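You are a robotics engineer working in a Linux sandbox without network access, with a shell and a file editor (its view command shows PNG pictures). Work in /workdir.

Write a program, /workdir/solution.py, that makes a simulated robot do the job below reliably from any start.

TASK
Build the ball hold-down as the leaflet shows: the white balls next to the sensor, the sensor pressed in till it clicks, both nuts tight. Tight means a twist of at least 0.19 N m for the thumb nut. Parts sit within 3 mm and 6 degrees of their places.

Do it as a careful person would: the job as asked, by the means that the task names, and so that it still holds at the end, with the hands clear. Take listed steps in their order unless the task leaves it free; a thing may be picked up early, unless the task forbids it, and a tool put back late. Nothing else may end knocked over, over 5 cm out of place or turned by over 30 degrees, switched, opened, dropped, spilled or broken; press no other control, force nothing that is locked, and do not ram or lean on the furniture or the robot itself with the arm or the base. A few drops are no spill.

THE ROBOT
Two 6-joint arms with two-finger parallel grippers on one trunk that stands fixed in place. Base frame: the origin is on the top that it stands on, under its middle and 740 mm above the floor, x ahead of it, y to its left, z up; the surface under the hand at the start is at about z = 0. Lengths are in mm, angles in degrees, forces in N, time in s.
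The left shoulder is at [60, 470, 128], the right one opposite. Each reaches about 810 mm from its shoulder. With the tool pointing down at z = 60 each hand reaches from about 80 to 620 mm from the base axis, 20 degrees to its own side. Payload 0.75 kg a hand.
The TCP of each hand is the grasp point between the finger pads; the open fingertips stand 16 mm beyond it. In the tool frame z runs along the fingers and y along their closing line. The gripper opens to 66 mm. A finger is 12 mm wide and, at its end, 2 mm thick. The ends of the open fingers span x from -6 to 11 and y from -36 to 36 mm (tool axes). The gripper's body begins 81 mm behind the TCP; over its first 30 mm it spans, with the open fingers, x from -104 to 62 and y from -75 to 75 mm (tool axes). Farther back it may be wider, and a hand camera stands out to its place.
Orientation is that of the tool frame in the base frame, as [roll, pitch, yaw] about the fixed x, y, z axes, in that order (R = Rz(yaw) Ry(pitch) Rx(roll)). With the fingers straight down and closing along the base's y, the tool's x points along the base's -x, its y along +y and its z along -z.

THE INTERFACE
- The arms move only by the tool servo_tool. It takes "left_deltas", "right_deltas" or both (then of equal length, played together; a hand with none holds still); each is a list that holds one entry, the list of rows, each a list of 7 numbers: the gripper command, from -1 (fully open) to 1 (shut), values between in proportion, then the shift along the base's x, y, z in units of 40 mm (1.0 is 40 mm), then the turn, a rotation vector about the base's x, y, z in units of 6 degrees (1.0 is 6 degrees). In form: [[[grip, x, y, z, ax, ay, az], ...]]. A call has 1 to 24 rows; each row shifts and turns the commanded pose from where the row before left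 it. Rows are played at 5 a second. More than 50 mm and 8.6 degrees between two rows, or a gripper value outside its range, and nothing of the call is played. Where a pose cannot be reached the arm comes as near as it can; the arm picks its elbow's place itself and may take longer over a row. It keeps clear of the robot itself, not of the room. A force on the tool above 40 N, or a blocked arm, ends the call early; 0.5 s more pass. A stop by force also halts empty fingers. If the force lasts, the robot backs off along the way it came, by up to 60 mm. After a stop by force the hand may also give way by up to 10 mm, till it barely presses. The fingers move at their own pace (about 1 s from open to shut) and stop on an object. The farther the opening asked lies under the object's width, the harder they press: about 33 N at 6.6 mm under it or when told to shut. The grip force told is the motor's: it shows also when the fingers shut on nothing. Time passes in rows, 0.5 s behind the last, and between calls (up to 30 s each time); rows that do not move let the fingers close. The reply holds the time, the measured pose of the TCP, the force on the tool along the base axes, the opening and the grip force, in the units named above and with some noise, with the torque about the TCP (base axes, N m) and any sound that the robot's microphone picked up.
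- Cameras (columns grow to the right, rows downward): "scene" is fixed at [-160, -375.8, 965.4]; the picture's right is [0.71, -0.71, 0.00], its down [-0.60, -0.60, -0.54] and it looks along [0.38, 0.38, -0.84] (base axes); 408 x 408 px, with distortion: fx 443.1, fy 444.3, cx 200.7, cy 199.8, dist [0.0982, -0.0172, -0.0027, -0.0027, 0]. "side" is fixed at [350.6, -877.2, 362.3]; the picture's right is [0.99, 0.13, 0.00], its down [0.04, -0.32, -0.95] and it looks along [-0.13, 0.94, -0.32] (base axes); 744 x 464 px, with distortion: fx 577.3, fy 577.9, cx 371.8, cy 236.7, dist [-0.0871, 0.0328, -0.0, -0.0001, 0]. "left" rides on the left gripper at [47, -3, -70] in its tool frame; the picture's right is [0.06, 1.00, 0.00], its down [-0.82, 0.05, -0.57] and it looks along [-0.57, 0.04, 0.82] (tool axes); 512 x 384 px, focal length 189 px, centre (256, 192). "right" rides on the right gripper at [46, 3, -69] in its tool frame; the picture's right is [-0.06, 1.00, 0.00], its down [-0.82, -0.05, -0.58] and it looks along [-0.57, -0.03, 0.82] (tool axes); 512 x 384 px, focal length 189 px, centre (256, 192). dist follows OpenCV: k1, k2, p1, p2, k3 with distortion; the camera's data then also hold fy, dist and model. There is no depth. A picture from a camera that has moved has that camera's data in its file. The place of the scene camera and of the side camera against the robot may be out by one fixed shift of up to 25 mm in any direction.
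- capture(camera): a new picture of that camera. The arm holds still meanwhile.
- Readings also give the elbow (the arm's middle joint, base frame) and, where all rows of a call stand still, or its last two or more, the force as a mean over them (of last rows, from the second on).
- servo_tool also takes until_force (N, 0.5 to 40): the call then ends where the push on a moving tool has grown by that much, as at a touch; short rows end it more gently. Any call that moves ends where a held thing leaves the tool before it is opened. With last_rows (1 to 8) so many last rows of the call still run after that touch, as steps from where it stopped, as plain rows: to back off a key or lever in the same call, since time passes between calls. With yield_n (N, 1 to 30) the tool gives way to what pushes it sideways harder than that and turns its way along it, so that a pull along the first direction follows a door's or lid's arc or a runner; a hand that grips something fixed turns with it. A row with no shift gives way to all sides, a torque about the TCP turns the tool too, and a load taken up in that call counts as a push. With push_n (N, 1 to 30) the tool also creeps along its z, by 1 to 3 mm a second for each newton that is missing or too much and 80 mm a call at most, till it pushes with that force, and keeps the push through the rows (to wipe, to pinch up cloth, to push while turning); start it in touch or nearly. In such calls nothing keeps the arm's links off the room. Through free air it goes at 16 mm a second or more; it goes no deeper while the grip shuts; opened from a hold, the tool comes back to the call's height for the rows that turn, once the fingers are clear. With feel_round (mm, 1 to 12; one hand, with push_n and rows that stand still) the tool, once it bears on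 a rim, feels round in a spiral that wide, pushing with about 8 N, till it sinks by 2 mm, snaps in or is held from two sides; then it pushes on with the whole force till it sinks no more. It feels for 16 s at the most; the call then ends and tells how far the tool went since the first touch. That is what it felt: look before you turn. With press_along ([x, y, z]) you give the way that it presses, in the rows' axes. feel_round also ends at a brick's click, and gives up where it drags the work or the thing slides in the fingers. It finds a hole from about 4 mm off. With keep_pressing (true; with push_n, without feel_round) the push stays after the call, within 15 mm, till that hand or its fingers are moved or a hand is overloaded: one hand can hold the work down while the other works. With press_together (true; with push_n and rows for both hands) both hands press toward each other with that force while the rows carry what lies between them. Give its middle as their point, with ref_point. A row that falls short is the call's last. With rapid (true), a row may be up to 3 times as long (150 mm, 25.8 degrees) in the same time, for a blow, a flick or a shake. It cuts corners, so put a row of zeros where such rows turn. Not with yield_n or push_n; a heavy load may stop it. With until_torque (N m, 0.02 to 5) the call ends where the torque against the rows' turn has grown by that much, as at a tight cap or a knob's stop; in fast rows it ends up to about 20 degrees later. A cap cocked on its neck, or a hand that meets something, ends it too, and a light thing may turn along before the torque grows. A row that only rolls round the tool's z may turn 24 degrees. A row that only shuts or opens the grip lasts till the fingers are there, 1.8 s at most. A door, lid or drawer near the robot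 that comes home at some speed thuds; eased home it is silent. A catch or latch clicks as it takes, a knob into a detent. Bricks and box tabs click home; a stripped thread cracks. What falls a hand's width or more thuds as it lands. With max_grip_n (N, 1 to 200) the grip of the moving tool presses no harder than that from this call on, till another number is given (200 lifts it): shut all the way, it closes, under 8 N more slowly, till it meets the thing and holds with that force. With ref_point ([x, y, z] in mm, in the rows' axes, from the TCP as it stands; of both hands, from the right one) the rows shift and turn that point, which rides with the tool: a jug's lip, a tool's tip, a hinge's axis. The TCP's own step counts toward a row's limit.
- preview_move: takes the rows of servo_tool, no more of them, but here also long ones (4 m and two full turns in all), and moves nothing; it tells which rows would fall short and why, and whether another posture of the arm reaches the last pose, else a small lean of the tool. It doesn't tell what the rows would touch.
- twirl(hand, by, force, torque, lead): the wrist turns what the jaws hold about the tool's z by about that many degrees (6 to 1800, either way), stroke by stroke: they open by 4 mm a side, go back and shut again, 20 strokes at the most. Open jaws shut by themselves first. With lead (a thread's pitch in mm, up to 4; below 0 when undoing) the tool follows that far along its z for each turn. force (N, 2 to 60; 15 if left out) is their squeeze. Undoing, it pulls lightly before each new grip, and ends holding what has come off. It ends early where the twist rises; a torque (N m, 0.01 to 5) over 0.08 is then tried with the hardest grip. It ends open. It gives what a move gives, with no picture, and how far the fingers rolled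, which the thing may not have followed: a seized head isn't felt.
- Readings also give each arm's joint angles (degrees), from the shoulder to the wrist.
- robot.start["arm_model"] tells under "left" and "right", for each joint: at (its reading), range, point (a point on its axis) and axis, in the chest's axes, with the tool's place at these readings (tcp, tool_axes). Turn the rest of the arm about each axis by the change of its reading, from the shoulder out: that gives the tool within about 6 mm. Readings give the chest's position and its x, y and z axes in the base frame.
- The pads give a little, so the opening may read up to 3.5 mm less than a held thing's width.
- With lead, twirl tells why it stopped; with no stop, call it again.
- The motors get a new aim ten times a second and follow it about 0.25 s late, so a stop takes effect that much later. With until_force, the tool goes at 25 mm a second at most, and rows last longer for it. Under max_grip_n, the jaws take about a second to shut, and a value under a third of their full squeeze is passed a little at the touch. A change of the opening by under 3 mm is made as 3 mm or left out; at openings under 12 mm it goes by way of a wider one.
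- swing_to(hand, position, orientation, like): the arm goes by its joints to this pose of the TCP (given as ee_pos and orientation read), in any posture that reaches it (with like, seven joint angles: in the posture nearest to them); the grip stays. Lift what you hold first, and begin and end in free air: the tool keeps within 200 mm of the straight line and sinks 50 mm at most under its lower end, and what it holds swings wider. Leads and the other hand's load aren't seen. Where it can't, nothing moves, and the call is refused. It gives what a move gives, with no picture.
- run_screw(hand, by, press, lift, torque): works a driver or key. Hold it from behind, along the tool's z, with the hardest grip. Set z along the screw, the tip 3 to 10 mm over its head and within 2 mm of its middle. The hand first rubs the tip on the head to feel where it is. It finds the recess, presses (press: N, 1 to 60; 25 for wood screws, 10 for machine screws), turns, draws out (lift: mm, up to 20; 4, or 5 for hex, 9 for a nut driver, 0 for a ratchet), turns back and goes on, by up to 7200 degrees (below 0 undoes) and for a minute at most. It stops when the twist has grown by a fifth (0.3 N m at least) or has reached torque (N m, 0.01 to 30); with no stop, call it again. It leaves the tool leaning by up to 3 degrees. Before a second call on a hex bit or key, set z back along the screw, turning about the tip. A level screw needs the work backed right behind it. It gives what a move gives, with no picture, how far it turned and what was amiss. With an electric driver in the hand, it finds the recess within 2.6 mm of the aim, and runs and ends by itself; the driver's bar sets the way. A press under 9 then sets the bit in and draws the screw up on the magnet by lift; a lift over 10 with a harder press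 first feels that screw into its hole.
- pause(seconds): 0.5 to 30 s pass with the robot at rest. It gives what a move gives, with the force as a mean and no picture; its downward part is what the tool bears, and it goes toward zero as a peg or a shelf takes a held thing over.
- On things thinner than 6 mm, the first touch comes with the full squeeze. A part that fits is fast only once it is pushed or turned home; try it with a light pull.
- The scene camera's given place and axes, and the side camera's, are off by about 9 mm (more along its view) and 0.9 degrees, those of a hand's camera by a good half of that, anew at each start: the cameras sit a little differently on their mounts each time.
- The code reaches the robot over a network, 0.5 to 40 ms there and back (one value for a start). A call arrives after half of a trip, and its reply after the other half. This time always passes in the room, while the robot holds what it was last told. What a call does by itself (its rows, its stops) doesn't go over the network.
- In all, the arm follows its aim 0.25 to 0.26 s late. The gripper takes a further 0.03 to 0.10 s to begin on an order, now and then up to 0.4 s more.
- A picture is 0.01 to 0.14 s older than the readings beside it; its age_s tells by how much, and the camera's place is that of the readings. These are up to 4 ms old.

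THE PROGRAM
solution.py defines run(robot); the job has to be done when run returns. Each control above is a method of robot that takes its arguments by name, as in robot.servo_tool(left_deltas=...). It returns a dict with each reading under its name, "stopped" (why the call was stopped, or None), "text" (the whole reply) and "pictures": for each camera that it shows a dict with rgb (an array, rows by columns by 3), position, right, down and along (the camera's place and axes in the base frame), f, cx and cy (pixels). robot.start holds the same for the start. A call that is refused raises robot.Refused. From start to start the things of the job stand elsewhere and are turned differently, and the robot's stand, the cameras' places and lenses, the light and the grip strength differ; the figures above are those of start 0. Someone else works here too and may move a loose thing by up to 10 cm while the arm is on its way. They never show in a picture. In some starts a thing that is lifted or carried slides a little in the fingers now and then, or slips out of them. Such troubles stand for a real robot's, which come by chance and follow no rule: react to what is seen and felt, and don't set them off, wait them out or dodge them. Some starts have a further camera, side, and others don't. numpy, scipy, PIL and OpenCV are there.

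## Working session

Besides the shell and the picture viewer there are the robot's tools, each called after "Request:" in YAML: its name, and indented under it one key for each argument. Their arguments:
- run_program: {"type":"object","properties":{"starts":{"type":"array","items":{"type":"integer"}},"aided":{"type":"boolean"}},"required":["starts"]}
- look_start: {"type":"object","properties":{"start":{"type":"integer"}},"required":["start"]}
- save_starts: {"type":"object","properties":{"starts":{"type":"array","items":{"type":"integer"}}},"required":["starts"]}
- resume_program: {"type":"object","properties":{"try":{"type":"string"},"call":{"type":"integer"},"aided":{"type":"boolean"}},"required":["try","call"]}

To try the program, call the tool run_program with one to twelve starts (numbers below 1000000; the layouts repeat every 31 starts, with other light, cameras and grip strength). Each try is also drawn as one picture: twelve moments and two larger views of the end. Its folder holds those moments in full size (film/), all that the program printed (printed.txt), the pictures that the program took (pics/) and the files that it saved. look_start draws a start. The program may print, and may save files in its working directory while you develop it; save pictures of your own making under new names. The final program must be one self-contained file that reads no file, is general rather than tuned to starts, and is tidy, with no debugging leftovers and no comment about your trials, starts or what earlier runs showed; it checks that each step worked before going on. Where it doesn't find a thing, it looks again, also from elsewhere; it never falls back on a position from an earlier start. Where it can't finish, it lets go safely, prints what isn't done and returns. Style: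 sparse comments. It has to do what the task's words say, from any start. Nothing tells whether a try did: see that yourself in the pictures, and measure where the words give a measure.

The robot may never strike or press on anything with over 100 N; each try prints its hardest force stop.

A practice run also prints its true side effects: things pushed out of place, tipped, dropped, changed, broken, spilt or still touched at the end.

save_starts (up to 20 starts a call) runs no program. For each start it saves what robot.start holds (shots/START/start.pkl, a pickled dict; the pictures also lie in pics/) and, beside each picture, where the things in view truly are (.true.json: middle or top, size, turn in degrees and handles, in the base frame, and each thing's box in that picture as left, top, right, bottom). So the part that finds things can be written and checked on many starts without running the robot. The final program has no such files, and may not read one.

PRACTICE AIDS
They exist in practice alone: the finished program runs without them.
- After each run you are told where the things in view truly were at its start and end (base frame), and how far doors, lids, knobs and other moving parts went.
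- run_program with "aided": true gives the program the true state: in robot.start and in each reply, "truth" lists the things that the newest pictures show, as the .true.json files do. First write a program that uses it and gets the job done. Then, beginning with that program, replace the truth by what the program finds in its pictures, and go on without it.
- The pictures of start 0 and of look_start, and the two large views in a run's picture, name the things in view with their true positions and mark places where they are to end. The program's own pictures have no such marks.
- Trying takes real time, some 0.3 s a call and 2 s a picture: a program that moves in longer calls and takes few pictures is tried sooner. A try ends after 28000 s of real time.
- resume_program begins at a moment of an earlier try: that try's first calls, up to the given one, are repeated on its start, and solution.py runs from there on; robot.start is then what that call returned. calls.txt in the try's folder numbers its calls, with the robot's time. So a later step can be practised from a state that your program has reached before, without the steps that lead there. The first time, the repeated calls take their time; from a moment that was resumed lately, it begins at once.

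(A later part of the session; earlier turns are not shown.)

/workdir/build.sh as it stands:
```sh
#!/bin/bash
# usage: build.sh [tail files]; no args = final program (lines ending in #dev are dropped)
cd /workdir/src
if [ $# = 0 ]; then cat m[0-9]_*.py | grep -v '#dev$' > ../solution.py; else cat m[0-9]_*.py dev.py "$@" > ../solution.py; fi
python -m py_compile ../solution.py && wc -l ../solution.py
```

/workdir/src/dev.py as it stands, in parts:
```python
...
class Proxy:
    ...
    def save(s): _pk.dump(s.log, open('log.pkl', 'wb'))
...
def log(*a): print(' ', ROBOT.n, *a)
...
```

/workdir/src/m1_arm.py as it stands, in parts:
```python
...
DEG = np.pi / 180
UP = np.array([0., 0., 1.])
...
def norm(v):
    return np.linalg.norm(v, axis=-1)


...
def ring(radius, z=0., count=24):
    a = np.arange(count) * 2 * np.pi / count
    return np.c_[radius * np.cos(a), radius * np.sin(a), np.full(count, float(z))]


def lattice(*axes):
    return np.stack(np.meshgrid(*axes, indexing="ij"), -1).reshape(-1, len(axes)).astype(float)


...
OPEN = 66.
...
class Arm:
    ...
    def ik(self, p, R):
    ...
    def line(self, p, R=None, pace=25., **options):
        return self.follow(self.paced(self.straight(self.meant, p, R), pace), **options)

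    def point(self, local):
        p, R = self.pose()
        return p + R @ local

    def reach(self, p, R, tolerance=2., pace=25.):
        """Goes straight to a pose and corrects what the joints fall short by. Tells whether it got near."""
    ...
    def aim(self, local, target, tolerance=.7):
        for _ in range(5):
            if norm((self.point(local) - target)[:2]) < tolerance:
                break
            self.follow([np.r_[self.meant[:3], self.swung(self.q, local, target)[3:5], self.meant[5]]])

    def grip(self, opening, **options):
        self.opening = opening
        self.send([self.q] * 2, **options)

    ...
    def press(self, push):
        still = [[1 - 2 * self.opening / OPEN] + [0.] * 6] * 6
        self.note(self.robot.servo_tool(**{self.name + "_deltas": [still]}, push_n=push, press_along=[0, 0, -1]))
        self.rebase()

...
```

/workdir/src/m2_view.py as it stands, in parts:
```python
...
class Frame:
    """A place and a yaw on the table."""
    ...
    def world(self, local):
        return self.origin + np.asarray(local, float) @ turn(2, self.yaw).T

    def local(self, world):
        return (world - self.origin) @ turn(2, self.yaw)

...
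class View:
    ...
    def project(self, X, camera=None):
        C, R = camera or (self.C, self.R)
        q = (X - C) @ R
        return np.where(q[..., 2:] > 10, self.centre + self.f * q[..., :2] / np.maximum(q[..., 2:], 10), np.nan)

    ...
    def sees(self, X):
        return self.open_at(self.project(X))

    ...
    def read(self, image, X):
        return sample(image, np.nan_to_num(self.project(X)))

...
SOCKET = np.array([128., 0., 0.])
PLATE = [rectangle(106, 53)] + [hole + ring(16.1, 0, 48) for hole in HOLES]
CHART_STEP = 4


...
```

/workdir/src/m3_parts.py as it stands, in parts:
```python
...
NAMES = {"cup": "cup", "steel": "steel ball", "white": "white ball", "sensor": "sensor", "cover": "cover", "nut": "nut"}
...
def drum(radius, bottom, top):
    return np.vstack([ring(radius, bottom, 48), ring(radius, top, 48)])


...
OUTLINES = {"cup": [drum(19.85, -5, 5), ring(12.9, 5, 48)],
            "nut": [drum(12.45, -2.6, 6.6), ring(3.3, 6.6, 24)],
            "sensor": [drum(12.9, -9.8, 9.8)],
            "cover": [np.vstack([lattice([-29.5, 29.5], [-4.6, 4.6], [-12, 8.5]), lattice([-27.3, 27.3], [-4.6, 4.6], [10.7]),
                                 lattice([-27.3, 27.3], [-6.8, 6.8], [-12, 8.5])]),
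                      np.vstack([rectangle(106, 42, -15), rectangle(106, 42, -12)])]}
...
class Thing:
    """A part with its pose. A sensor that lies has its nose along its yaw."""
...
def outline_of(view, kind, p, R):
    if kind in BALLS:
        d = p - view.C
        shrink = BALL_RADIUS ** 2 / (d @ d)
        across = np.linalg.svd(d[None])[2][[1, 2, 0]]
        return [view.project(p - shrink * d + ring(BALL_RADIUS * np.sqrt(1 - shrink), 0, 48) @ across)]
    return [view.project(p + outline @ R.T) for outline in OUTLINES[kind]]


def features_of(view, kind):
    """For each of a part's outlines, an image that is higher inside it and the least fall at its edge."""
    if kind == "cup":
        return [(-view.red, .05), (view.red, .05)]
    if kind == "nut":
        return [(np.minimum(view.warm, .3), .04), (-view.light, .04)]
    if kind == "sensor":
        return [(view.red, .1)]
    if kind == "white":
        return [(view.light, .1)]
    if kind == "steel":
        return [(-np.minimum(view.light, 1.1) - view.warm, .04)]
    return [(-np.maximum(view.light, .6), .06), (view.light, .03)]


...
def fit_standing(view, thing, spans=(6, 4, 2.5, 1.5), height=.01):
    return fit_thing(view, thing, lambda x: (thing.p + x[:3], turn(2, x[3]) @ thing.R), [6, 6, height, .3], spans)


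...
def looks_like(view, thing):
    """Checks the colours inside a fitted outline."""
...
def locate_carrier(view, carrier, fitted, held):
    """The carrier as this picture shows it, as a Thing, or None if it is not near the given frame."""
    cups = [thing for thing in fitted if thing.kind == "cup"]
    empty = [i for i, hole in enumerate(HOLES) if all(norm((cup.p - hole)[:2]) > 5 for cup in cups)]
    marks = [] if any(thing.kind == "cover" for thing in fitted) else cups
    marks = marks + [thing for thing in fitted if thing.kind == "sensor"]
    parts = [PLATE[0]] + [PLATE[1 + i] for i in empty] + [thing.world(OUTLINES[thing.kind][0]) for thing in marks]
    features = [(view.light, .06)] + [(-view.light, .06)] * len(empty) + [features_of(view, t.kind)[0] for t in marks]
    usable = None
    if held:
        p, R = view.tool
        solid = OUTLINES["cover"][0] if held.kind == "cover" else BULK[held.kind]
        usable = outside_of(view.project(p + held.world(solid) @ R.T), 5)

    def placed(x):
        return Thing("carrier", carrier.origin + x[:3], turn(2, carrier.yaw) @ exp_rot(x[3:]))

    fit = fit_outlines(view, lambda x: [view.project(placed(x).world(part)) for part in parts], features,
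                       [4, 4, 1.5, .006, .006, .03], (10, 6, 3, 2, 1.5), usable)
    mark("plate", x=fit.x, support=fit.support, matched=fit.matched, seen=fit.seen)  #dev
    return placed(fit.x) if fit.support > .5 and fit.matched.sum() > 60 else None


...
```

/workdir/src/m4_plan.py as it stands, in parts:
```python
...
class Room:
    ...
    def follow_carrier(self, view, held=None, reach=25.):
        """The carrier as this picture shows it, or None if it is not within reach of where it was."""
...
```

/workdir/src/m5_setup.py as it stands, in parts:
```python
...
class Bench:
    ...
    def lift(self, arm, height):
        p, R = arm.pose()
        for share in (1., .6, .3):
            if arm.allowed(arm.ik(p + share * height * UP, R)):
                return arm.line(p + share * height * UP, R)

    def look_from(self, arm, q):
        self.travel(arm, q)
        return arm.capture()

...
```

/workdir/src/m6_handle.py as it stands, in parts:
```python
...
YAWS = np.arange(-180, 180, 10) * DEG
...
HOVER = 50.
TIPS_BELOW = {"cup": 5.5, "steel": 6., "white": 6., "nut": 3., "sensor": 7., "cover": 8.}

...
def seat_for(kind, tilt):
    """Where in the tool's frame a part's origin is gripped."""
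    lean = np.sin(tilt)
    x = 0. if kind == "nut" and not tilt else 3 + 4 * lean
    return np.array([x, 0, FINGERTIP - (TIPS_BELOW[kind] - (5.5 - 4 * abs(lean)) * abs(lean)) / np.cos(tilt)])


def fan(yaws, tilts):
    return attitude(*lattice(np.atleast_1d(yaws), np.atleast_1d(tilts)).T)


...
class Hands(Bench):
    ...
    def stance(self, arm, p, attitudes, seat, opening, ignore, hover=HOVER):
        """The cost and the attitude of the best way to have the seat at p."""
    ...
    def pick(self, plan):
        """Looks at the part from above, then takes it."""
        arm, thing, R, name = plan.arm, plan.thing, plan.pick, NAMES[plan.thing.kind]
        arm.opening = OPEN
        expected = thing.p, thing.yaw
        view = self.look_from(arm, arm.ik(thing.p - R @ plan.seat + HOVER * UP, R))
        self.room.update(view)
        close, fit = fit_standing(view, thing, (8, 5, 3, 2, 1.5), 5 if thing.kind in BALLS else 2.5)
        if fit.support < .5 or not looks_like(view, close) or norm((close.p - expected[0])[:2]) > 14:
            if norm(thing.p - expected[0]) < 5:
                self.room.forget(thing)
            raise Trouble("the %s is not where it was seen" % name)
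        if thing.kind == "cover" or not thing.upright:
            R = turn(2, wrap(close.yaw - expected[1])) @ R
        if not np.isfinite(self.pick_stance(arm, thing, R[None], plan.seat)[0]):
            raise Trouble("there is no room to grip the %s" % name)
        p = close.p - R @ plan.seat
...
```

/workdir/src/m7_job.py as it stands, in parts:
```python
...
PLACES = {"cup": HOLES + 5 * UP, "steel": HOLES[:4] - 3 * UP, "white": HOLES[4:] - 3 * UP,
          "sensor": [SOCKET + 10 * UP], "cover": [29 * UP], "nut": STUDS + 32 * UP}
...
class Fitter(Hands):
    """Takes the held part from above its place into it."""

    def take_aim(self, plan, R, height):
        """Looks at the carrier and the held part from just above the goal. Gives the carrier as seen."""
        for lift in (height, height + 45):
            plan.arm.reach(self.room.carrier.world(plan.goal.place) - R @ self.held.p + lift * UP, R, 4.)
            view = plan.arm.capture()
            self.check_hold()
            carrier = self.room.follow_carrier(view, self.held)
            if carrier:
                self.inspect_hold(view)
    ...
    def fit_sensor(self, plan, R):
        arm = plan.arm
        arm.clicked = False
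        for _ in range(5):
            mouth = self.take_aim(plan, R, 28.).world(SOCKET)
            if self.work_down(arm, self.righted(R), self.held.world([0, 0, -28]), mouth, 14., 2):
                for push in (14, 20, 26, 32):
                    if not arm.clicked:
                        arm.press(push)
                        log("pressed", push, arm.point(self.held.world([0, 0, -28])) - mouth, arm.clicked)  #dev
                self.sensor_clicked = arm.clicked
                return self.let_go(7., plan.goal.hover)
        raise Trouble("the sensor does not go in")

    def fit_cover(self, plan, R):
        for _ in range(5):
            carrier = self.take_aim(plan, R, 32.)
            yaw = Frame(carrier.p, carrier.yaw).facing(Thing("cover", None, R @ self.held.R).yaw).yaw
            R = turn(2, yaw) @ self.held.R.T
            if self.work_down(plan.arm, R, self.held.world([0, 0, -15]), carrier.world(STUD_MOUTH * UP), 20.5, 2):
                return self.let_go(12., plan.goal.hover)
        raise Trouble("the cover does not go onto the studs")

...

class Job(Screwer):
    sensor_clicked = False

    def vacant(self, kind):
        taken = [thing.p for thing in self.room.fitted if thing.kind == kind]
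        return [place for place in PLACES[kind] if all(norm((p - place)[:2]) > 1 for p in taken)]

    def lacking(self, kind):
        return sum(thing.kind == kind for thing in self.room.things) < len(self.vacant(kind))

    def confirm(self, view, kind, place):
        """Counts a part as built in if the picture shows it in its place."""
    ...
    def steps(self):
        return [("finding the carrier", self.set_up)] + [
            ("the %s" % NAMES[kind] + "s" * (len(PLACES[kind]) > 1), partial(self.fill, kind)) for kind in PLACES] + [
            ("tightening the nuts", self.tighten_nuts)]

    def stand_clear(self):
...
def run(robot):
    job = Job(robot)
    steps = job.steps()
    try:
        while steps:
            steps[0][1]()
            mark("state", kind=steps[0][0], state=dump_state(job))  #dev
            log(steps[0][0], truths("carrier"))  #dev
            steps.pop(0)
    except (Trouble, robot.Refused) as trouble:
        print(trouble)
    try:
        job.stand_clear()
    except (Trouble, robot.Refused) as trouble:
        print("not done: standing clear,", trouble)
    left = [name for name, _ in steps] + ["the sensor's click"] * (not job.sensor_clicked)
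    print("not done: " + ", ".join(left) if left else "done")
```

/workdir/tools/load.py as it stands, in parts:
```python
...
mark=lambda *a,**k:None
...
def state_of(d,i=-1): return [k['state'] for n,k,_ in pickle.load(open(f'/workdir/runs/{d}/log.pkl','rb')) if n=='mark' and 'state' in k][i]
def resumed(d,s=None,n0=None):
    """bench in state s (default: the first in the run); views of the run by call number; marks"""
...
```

View /workdir/v/a.png

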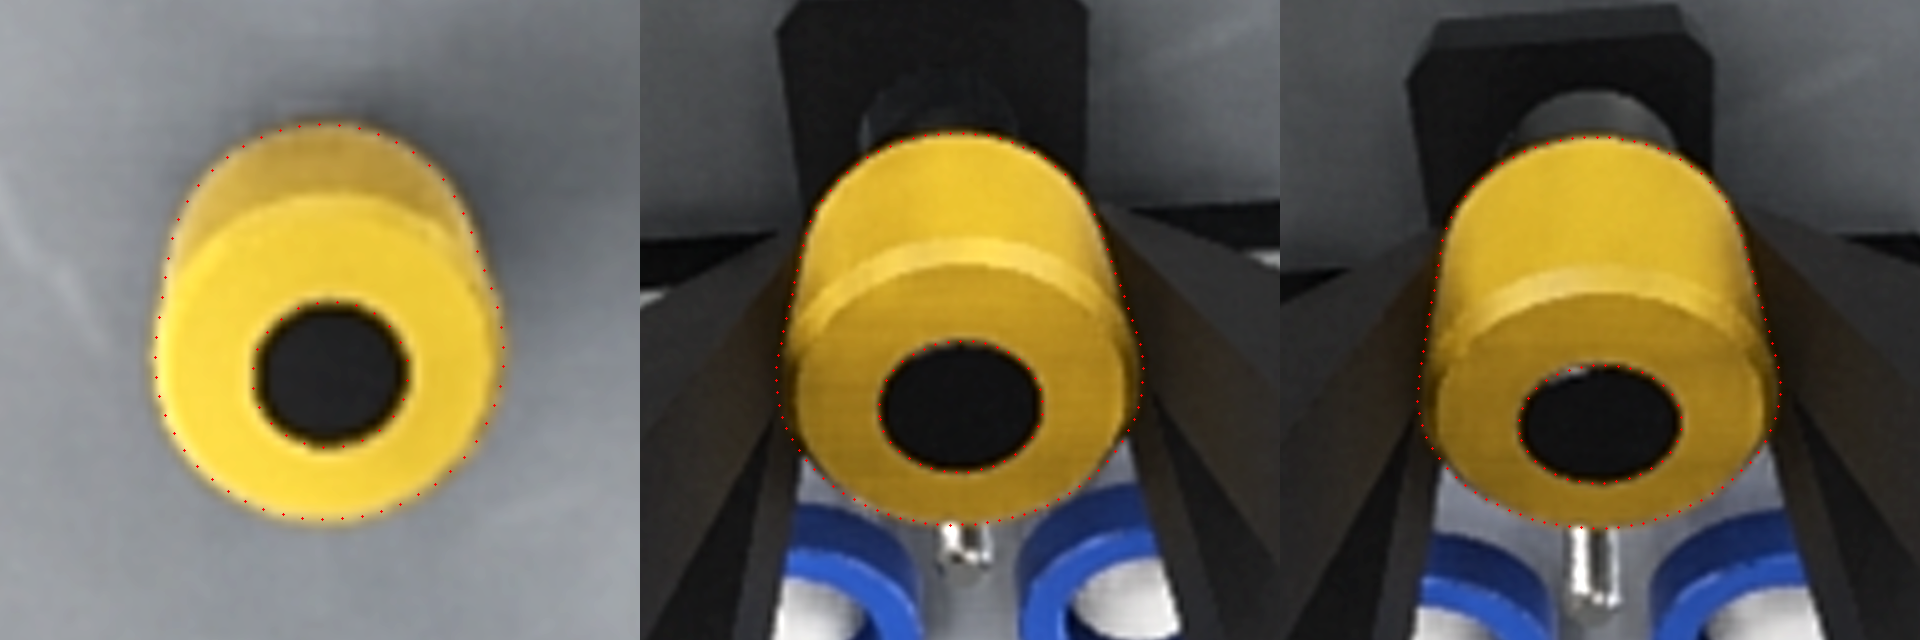

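```bash
cd /workdir; python - <<'E'
import re
def sub(f,a,b):
    s=open(f).read(); assert s.count(a)==1,(f,a,s.count(a)); open(f,'w').write(s.replace(a,b))
f='src/m3_parts.py'
sub(f,'"sensor": [drum(12.9, -9.8, 9.8)],','"sensor": [np.vstack([drum(13, -9.5, 8.1), ring(11.3, 9.8, 48)]), ring(5.7, 9.8, 32)],')
sub(f,'''    return [view.project(p + outline @ R.T) for outline in OUTLINES[kind]]
''','''    outlines = [view.project(p + outline @ R.T) for outline in OUTLINES[kind]]
    if kind == "sensor" and (view.C - p) @ R[:, 2] < .5 * norm(view.C - p):
        outlines[1][:] = np.nan
    return outlines
''')
sub(f,'''        return [(view.red, .1)]
''','''        return [(view.red, .1), (-view.light, .1)]
''')
sub(f,'''    parts = [PLATE[0]] + [PLATE[1 + i] for i in empty] + [thing.world(OUTLINES[thing.kind][0]) for thing in marks]
    features = [(view.light, .06)] + [(-view.light, .06)] * len(empty) + [features_of(view, t.kind)[0] for t in marks]
''','''    parts = [PLATE[0], BRACKET] + [PLATE[1 + i] for i in empty] + [t.world(OUTLINES[t.kind][0]) for t in marks]
    features = [(view.light, .06)] + [(-view.light, .06)] * (1 + len(empty)) + [features_of(view, t.kind)[0] for t in marks]
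''')
f='src/m2_view.py'
sub(f,'CHART_STEP = 4\n','BRACKET = np.vstack([lattice([107, 141.5], [-16.6, 16.6], [-13, 0]), lattice([144.4], [-13.6, 13.6], [-13, 0])])\nCHART_STEP = 4\n')
f='src/m6_handle.py'
sub(f,'"sensor": 7., "cover": 8.}','"sensor": 5., "cover": 8.}')
sub(f,'''        if fit.support < .5 or not looks_like(view, close)''','''        mark("close", kind=thing.kind, upright=thing.upright, p=close.p, was=thing.p, support=fit.support)  #dev
        if fit.support < .5 or not looks_like(view, close)''')
f='src/m7_job.py'
sub(f,'''                for push in (14, 20, 26, 32):
''','''                for push in (15, 22):
''')
sub(f,'''    def fit_cover(self, plan, R):
''','''    def click_sensor_home(self):
        """Presses on the sensor's top with shut fingers, unless it has clicked already."""
        tips = seat_for("sensor", 0.) + TIPS_BELOW["sensor"] * UP
        for push in (20, 26, 30):
            if self.sensor_clicked:
                return
            top = self.room.carrier.world(SOCKET + 20 * UP)
            stances = {arm: self.stance(arm, top + 4 * UP, fan(YAWS, 0.), tips, 0., ("fitted",), 30.) for arm in self.arms}
            arm = min(self.arms, key=lambda arm: stances[arm][0])
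            cost, R = stances[arm]
            if not np.isfinite(cost):
                break
            arm.opening, arm.clicked = OPEN, False
            carrier = self.room.follow_carrier(self.look_from(arm, arm.ik(top + 30 * UP - R @ tips, R)))
            top = carrier.world(SOCKET + 20 * UP) if carrier else top
            arm.grip(4.)
            arm.reach(top + 8 * UP - R @ tips, R)
            arm.aim(tips, top)
            arm.line(top - R @ tips, R, 4., touching=True)
            arm.press(push)
            log("pushed", push, arm.point(tips) - top, arm.clicked)  #dev
            self.sensor_clicked = arm.clicked
            self.lift(arm, HOVER)
        if not self.sensor_clicked:
            print("not done: the sensor was not heard to click")

    def fit_cover(self, plan, R):
''')
sub(f,'''class Job(Screwer):
    sensor_clicked = False

''','''class Job(Screwer):
''')
sub(f,'''    """Takes the held part from above its place into it."""
''','''    """Takes the held part from above its place into it."""
    sensor_clicked = False
''')
sub(f,'''        return [("finding the carrier", self.set_up)] + [
            ("the %s" % NAMES[kind] + "s" * (len(PLACES[kind]) > 1), partial(self.fill, kind)) for kind in PLACES] + [
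            ("tightening the nuts", self.tighten_nuts)]
''','''        return [("finding the carrier", self.set_up),
                ("the cups", partial(self.fill, "cup")),
                ("the steel balls", partial(self.fill, "steel")),
                ("the white balls", partial(self.fill, "white")),
                ("the sensor", partial(self.fill, "sensor")),
                ("pressing the sensor home", self.click_sensor_home),
                ("the cover", partial(self.fill, "cover")),
                ("the nuts", partial(self.fill, "nut")),
                ("tightening the nuts", self.tighten_nuts)]
''')
sub(f,'''    left = [name for name, _ in steps] + ["the sensor's click"] * (not job.sensor_clicked)
    print("not done: " + ", ".join(left) if left else "done")
''','''    print("not done: " + ", ".join(name for name, _ in steps) if steps else "all steps gone through")
''')
E
cd tools; cat det.py | head -40; cat > a.py <<'E'
from load import *
d='032_start29'
s=state_of(d,-1)
b=resumed(d,s)
car=Frame(*s['carrier'])
for n in (292,305):
    v=b.V[n]; c=locate_carrier(v,car,b.room.fitted,b.held); print(car.local(c.p),(c.yaw-car.yaw)/DEG, car.local(c.world(SOCKET)))
for n in b.V:
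    if 205<n<216: print(n)
v=b.V[213]
t=[x for x in v.truth if 'steel' in x['name']]; print([x['centre'] for x in t])
for x in t:
    th=Thing('steel',np.array(x['centre'],float),np.eye(3))
    if v.sees(th.p):
        c,f=fit_standing(v,th,(8,5,3,2,1.5),5); print(x['centre'],c.p,f.support,looks_like(v,c))
save('a.png',np.clip(cv2.resize(v.rgb,None,fx=2,fy=2)*1.3,0,255).astype(np.uint8))
E
python a.py
```

```text
from load import *
import collections,sys
NM={'ball cup':'cup','steel ball':'steel','nylon ball':'white','thumb nut':'nut','ball cover':'cover'}
st=collections.defaultdict(lambda:[0,0,0]); miss=[];fp=[]; err=collections.defaultdict(list); T=0;N=0; never=[]
def crop(v,c,txt):
    im,_=v.chart(v.rgb,grid((c[0]-36,c[0]+36),(c[1]-36,c[1]+36),c[2],1)); im=np.clip(im*1.2,0,255).astype(np.uint8); cv2.putText(im,txt,(0,9),0,.33,(255,0,0)); return im
for d in runs('008'):
    r=calibrated(d); room=Room(); room.carrier=toward_bracket(r.found,r.views); room.leaflet=spot_leaflet(r.views,r.found); sh=r.found.origin-r.carrier.origin
    tr=[(NM[t['name']],np.array(t['centre'])+sh) for t in r.truth if t['name'] in NM]; hit=np.zeros(len(tr)); sens=[]
    for k,v in enumerate(r.views):
        if k<2: continue
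        t=time.time(); us=room.open_table(v); th,tray=detect(v,us); T+=time.time()-t; N+=1; used=set()
        for i,(kind,c) in enumerate(tr):
            m=[(norm((v.ground(v.project(x.p),c[2]+(6 if kind=='cup' else 0))-c)[:2]),j) for j,x in enumerate(th) if x.kind==kind]; e,j=min(m,default=(99,0))
            if e<13: used.add(j); st[kind][0]+=1; err[kind].append(e); hit[i]+=k<10
            elif v.sees(c+ring(18 if kind!='cover' else 32)).all() and v.slant(c)<1.1 and us(c): st[kind][1]+=1; miss.append(crop(v,c,f'{kind[:2]}{d[9:]}/{k}'))
        for j,x in enumerate(th):
            if j not in used:
                if x.kind=='sensor' and x.p[1]<-250: st['sensor'][0]+=1; sens.append((x.p.round().astype(int).tolist(),round(np.arctan2(-x.R[1,2],-x.R[0,2])/DEG),round(float(x.score),2)))
                else: st[x.kind][2]+=1; fp.append(crop(v,x.p,f'{x.kind[:2]}{d[9:]}/{k}'))
    print(d,[tr[i] for i in np.flatnonzero(hit==0)],sens)
print(dict(st),T/N,{k:np.percentile(v,[50,95]) for k,v in err.items()})
save('a.png',tile(miss[:60]+[np.zeros((72,72,3),np.uint8)]*(-len(miss[:60])%20+0)+fp[:60],20))
[ 0.17  0.64 -0.09] -0.01026388704827461 [128.17   0.62   0.22]
[ 0.19  0.55 -0.32] 0.01800813399668983 [128.19   0.59   0.28]
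207
211
213
[[317.0, 40.0, 23.0], [266.0, 20.0, 23.0], [298.0, -333.0, 25.0], [246.0, 71.0, 23.0]]
[298.0, -333.0, 25.0] [ 295.14 -334.85   21.21] 0.8727272727272727 True
```

View /workdir/v/a.png

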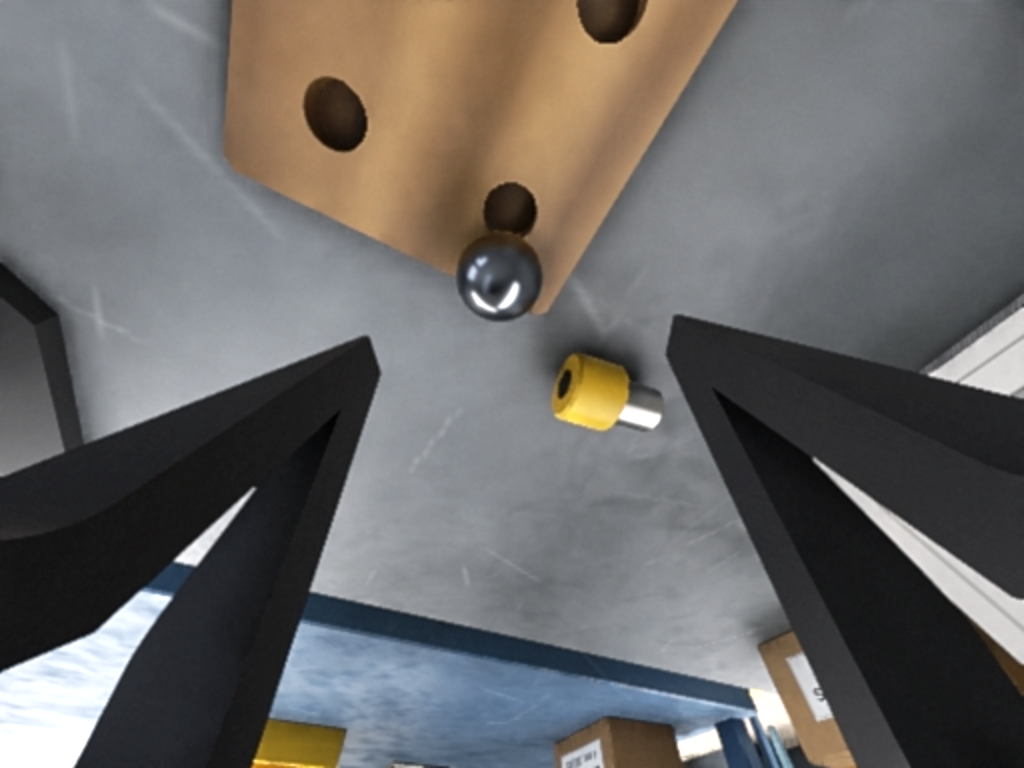

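```bash
cd /workdir/tools; nproc; time python det.py 2>&1 | cut -c1-330 | tail -14; cd ..; ./build.sh x0.py
```

```text
2
008_start0 [] [([375, -373, 13], 96, 1.0), ([374, -373, 13], 97, 1.0)]
008_start2 [] [([381, -370, 13], 27, 1.0), ([382, -367, 13], 27, 1.0)]
008_start5 [] [([438, -334, 13], 92, 1.0), ([438, -336, 13], 91, 1.0)]
008_start6 [] [([372, -349, 13], -49, 0.83)]
008_start12 [] [([389, -399, 13], -123, 1.0), ([388, -400, 13], -124, 1.0)]
008_start14 [] [([360, -384, 13], 35, 1.0), ([362, -381, 13], 32, 0.97)]
008_start20 [] [([369, -300, 13], -4, 0.88), ([368, -300, 13], -3, 0.89), ([371, -300, 13], 25, 0.75), ([367, -298, 13], -5, 0.96), ([367, -299, 13], -3, 0.96)]
008_start21 [] [([388, -406, 13], -126, 1.0), ([389, -407, 13], -121, 1.0)]
008_start24 [] [([291, -354, 13], -97, 1.0), ([291, -354, 13], -97, 0.95)]
008_start25 [] [([351, -252, 13], -179, 0.94), ([352, -252, 13], 179, 0.88), ([352, -251, 13], 178, 0.85)]
008_start26 [] [([464, -319, 13], 29, 1.0), ([462, -321, 13], 36, 1.0)]
008_start27 [] [([310, -354, 13], 145, 1.0), ([311, -352, 13], 145, 1.0)]
{'steel': [232, 15, 2], 'white': [146, 1, 0], 'nut': [160, 4, 0], 'sensor': [27, 0, 1], 'cup': [389, 6, 0], 'cover': [21, 0, 0]} 0.3840269780520237 {'steel': array([2.02, 5.33]), 'white': array([1.83, 4.79]), 'nut': array([2.09, 4.57]), 'cup': array([2.08, 4.04]), 'cover': array([2.23, 5.02])}
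1768 ../solution.py
real	1m48.199s
user	1m45.046s
sys	0m3.783s
```

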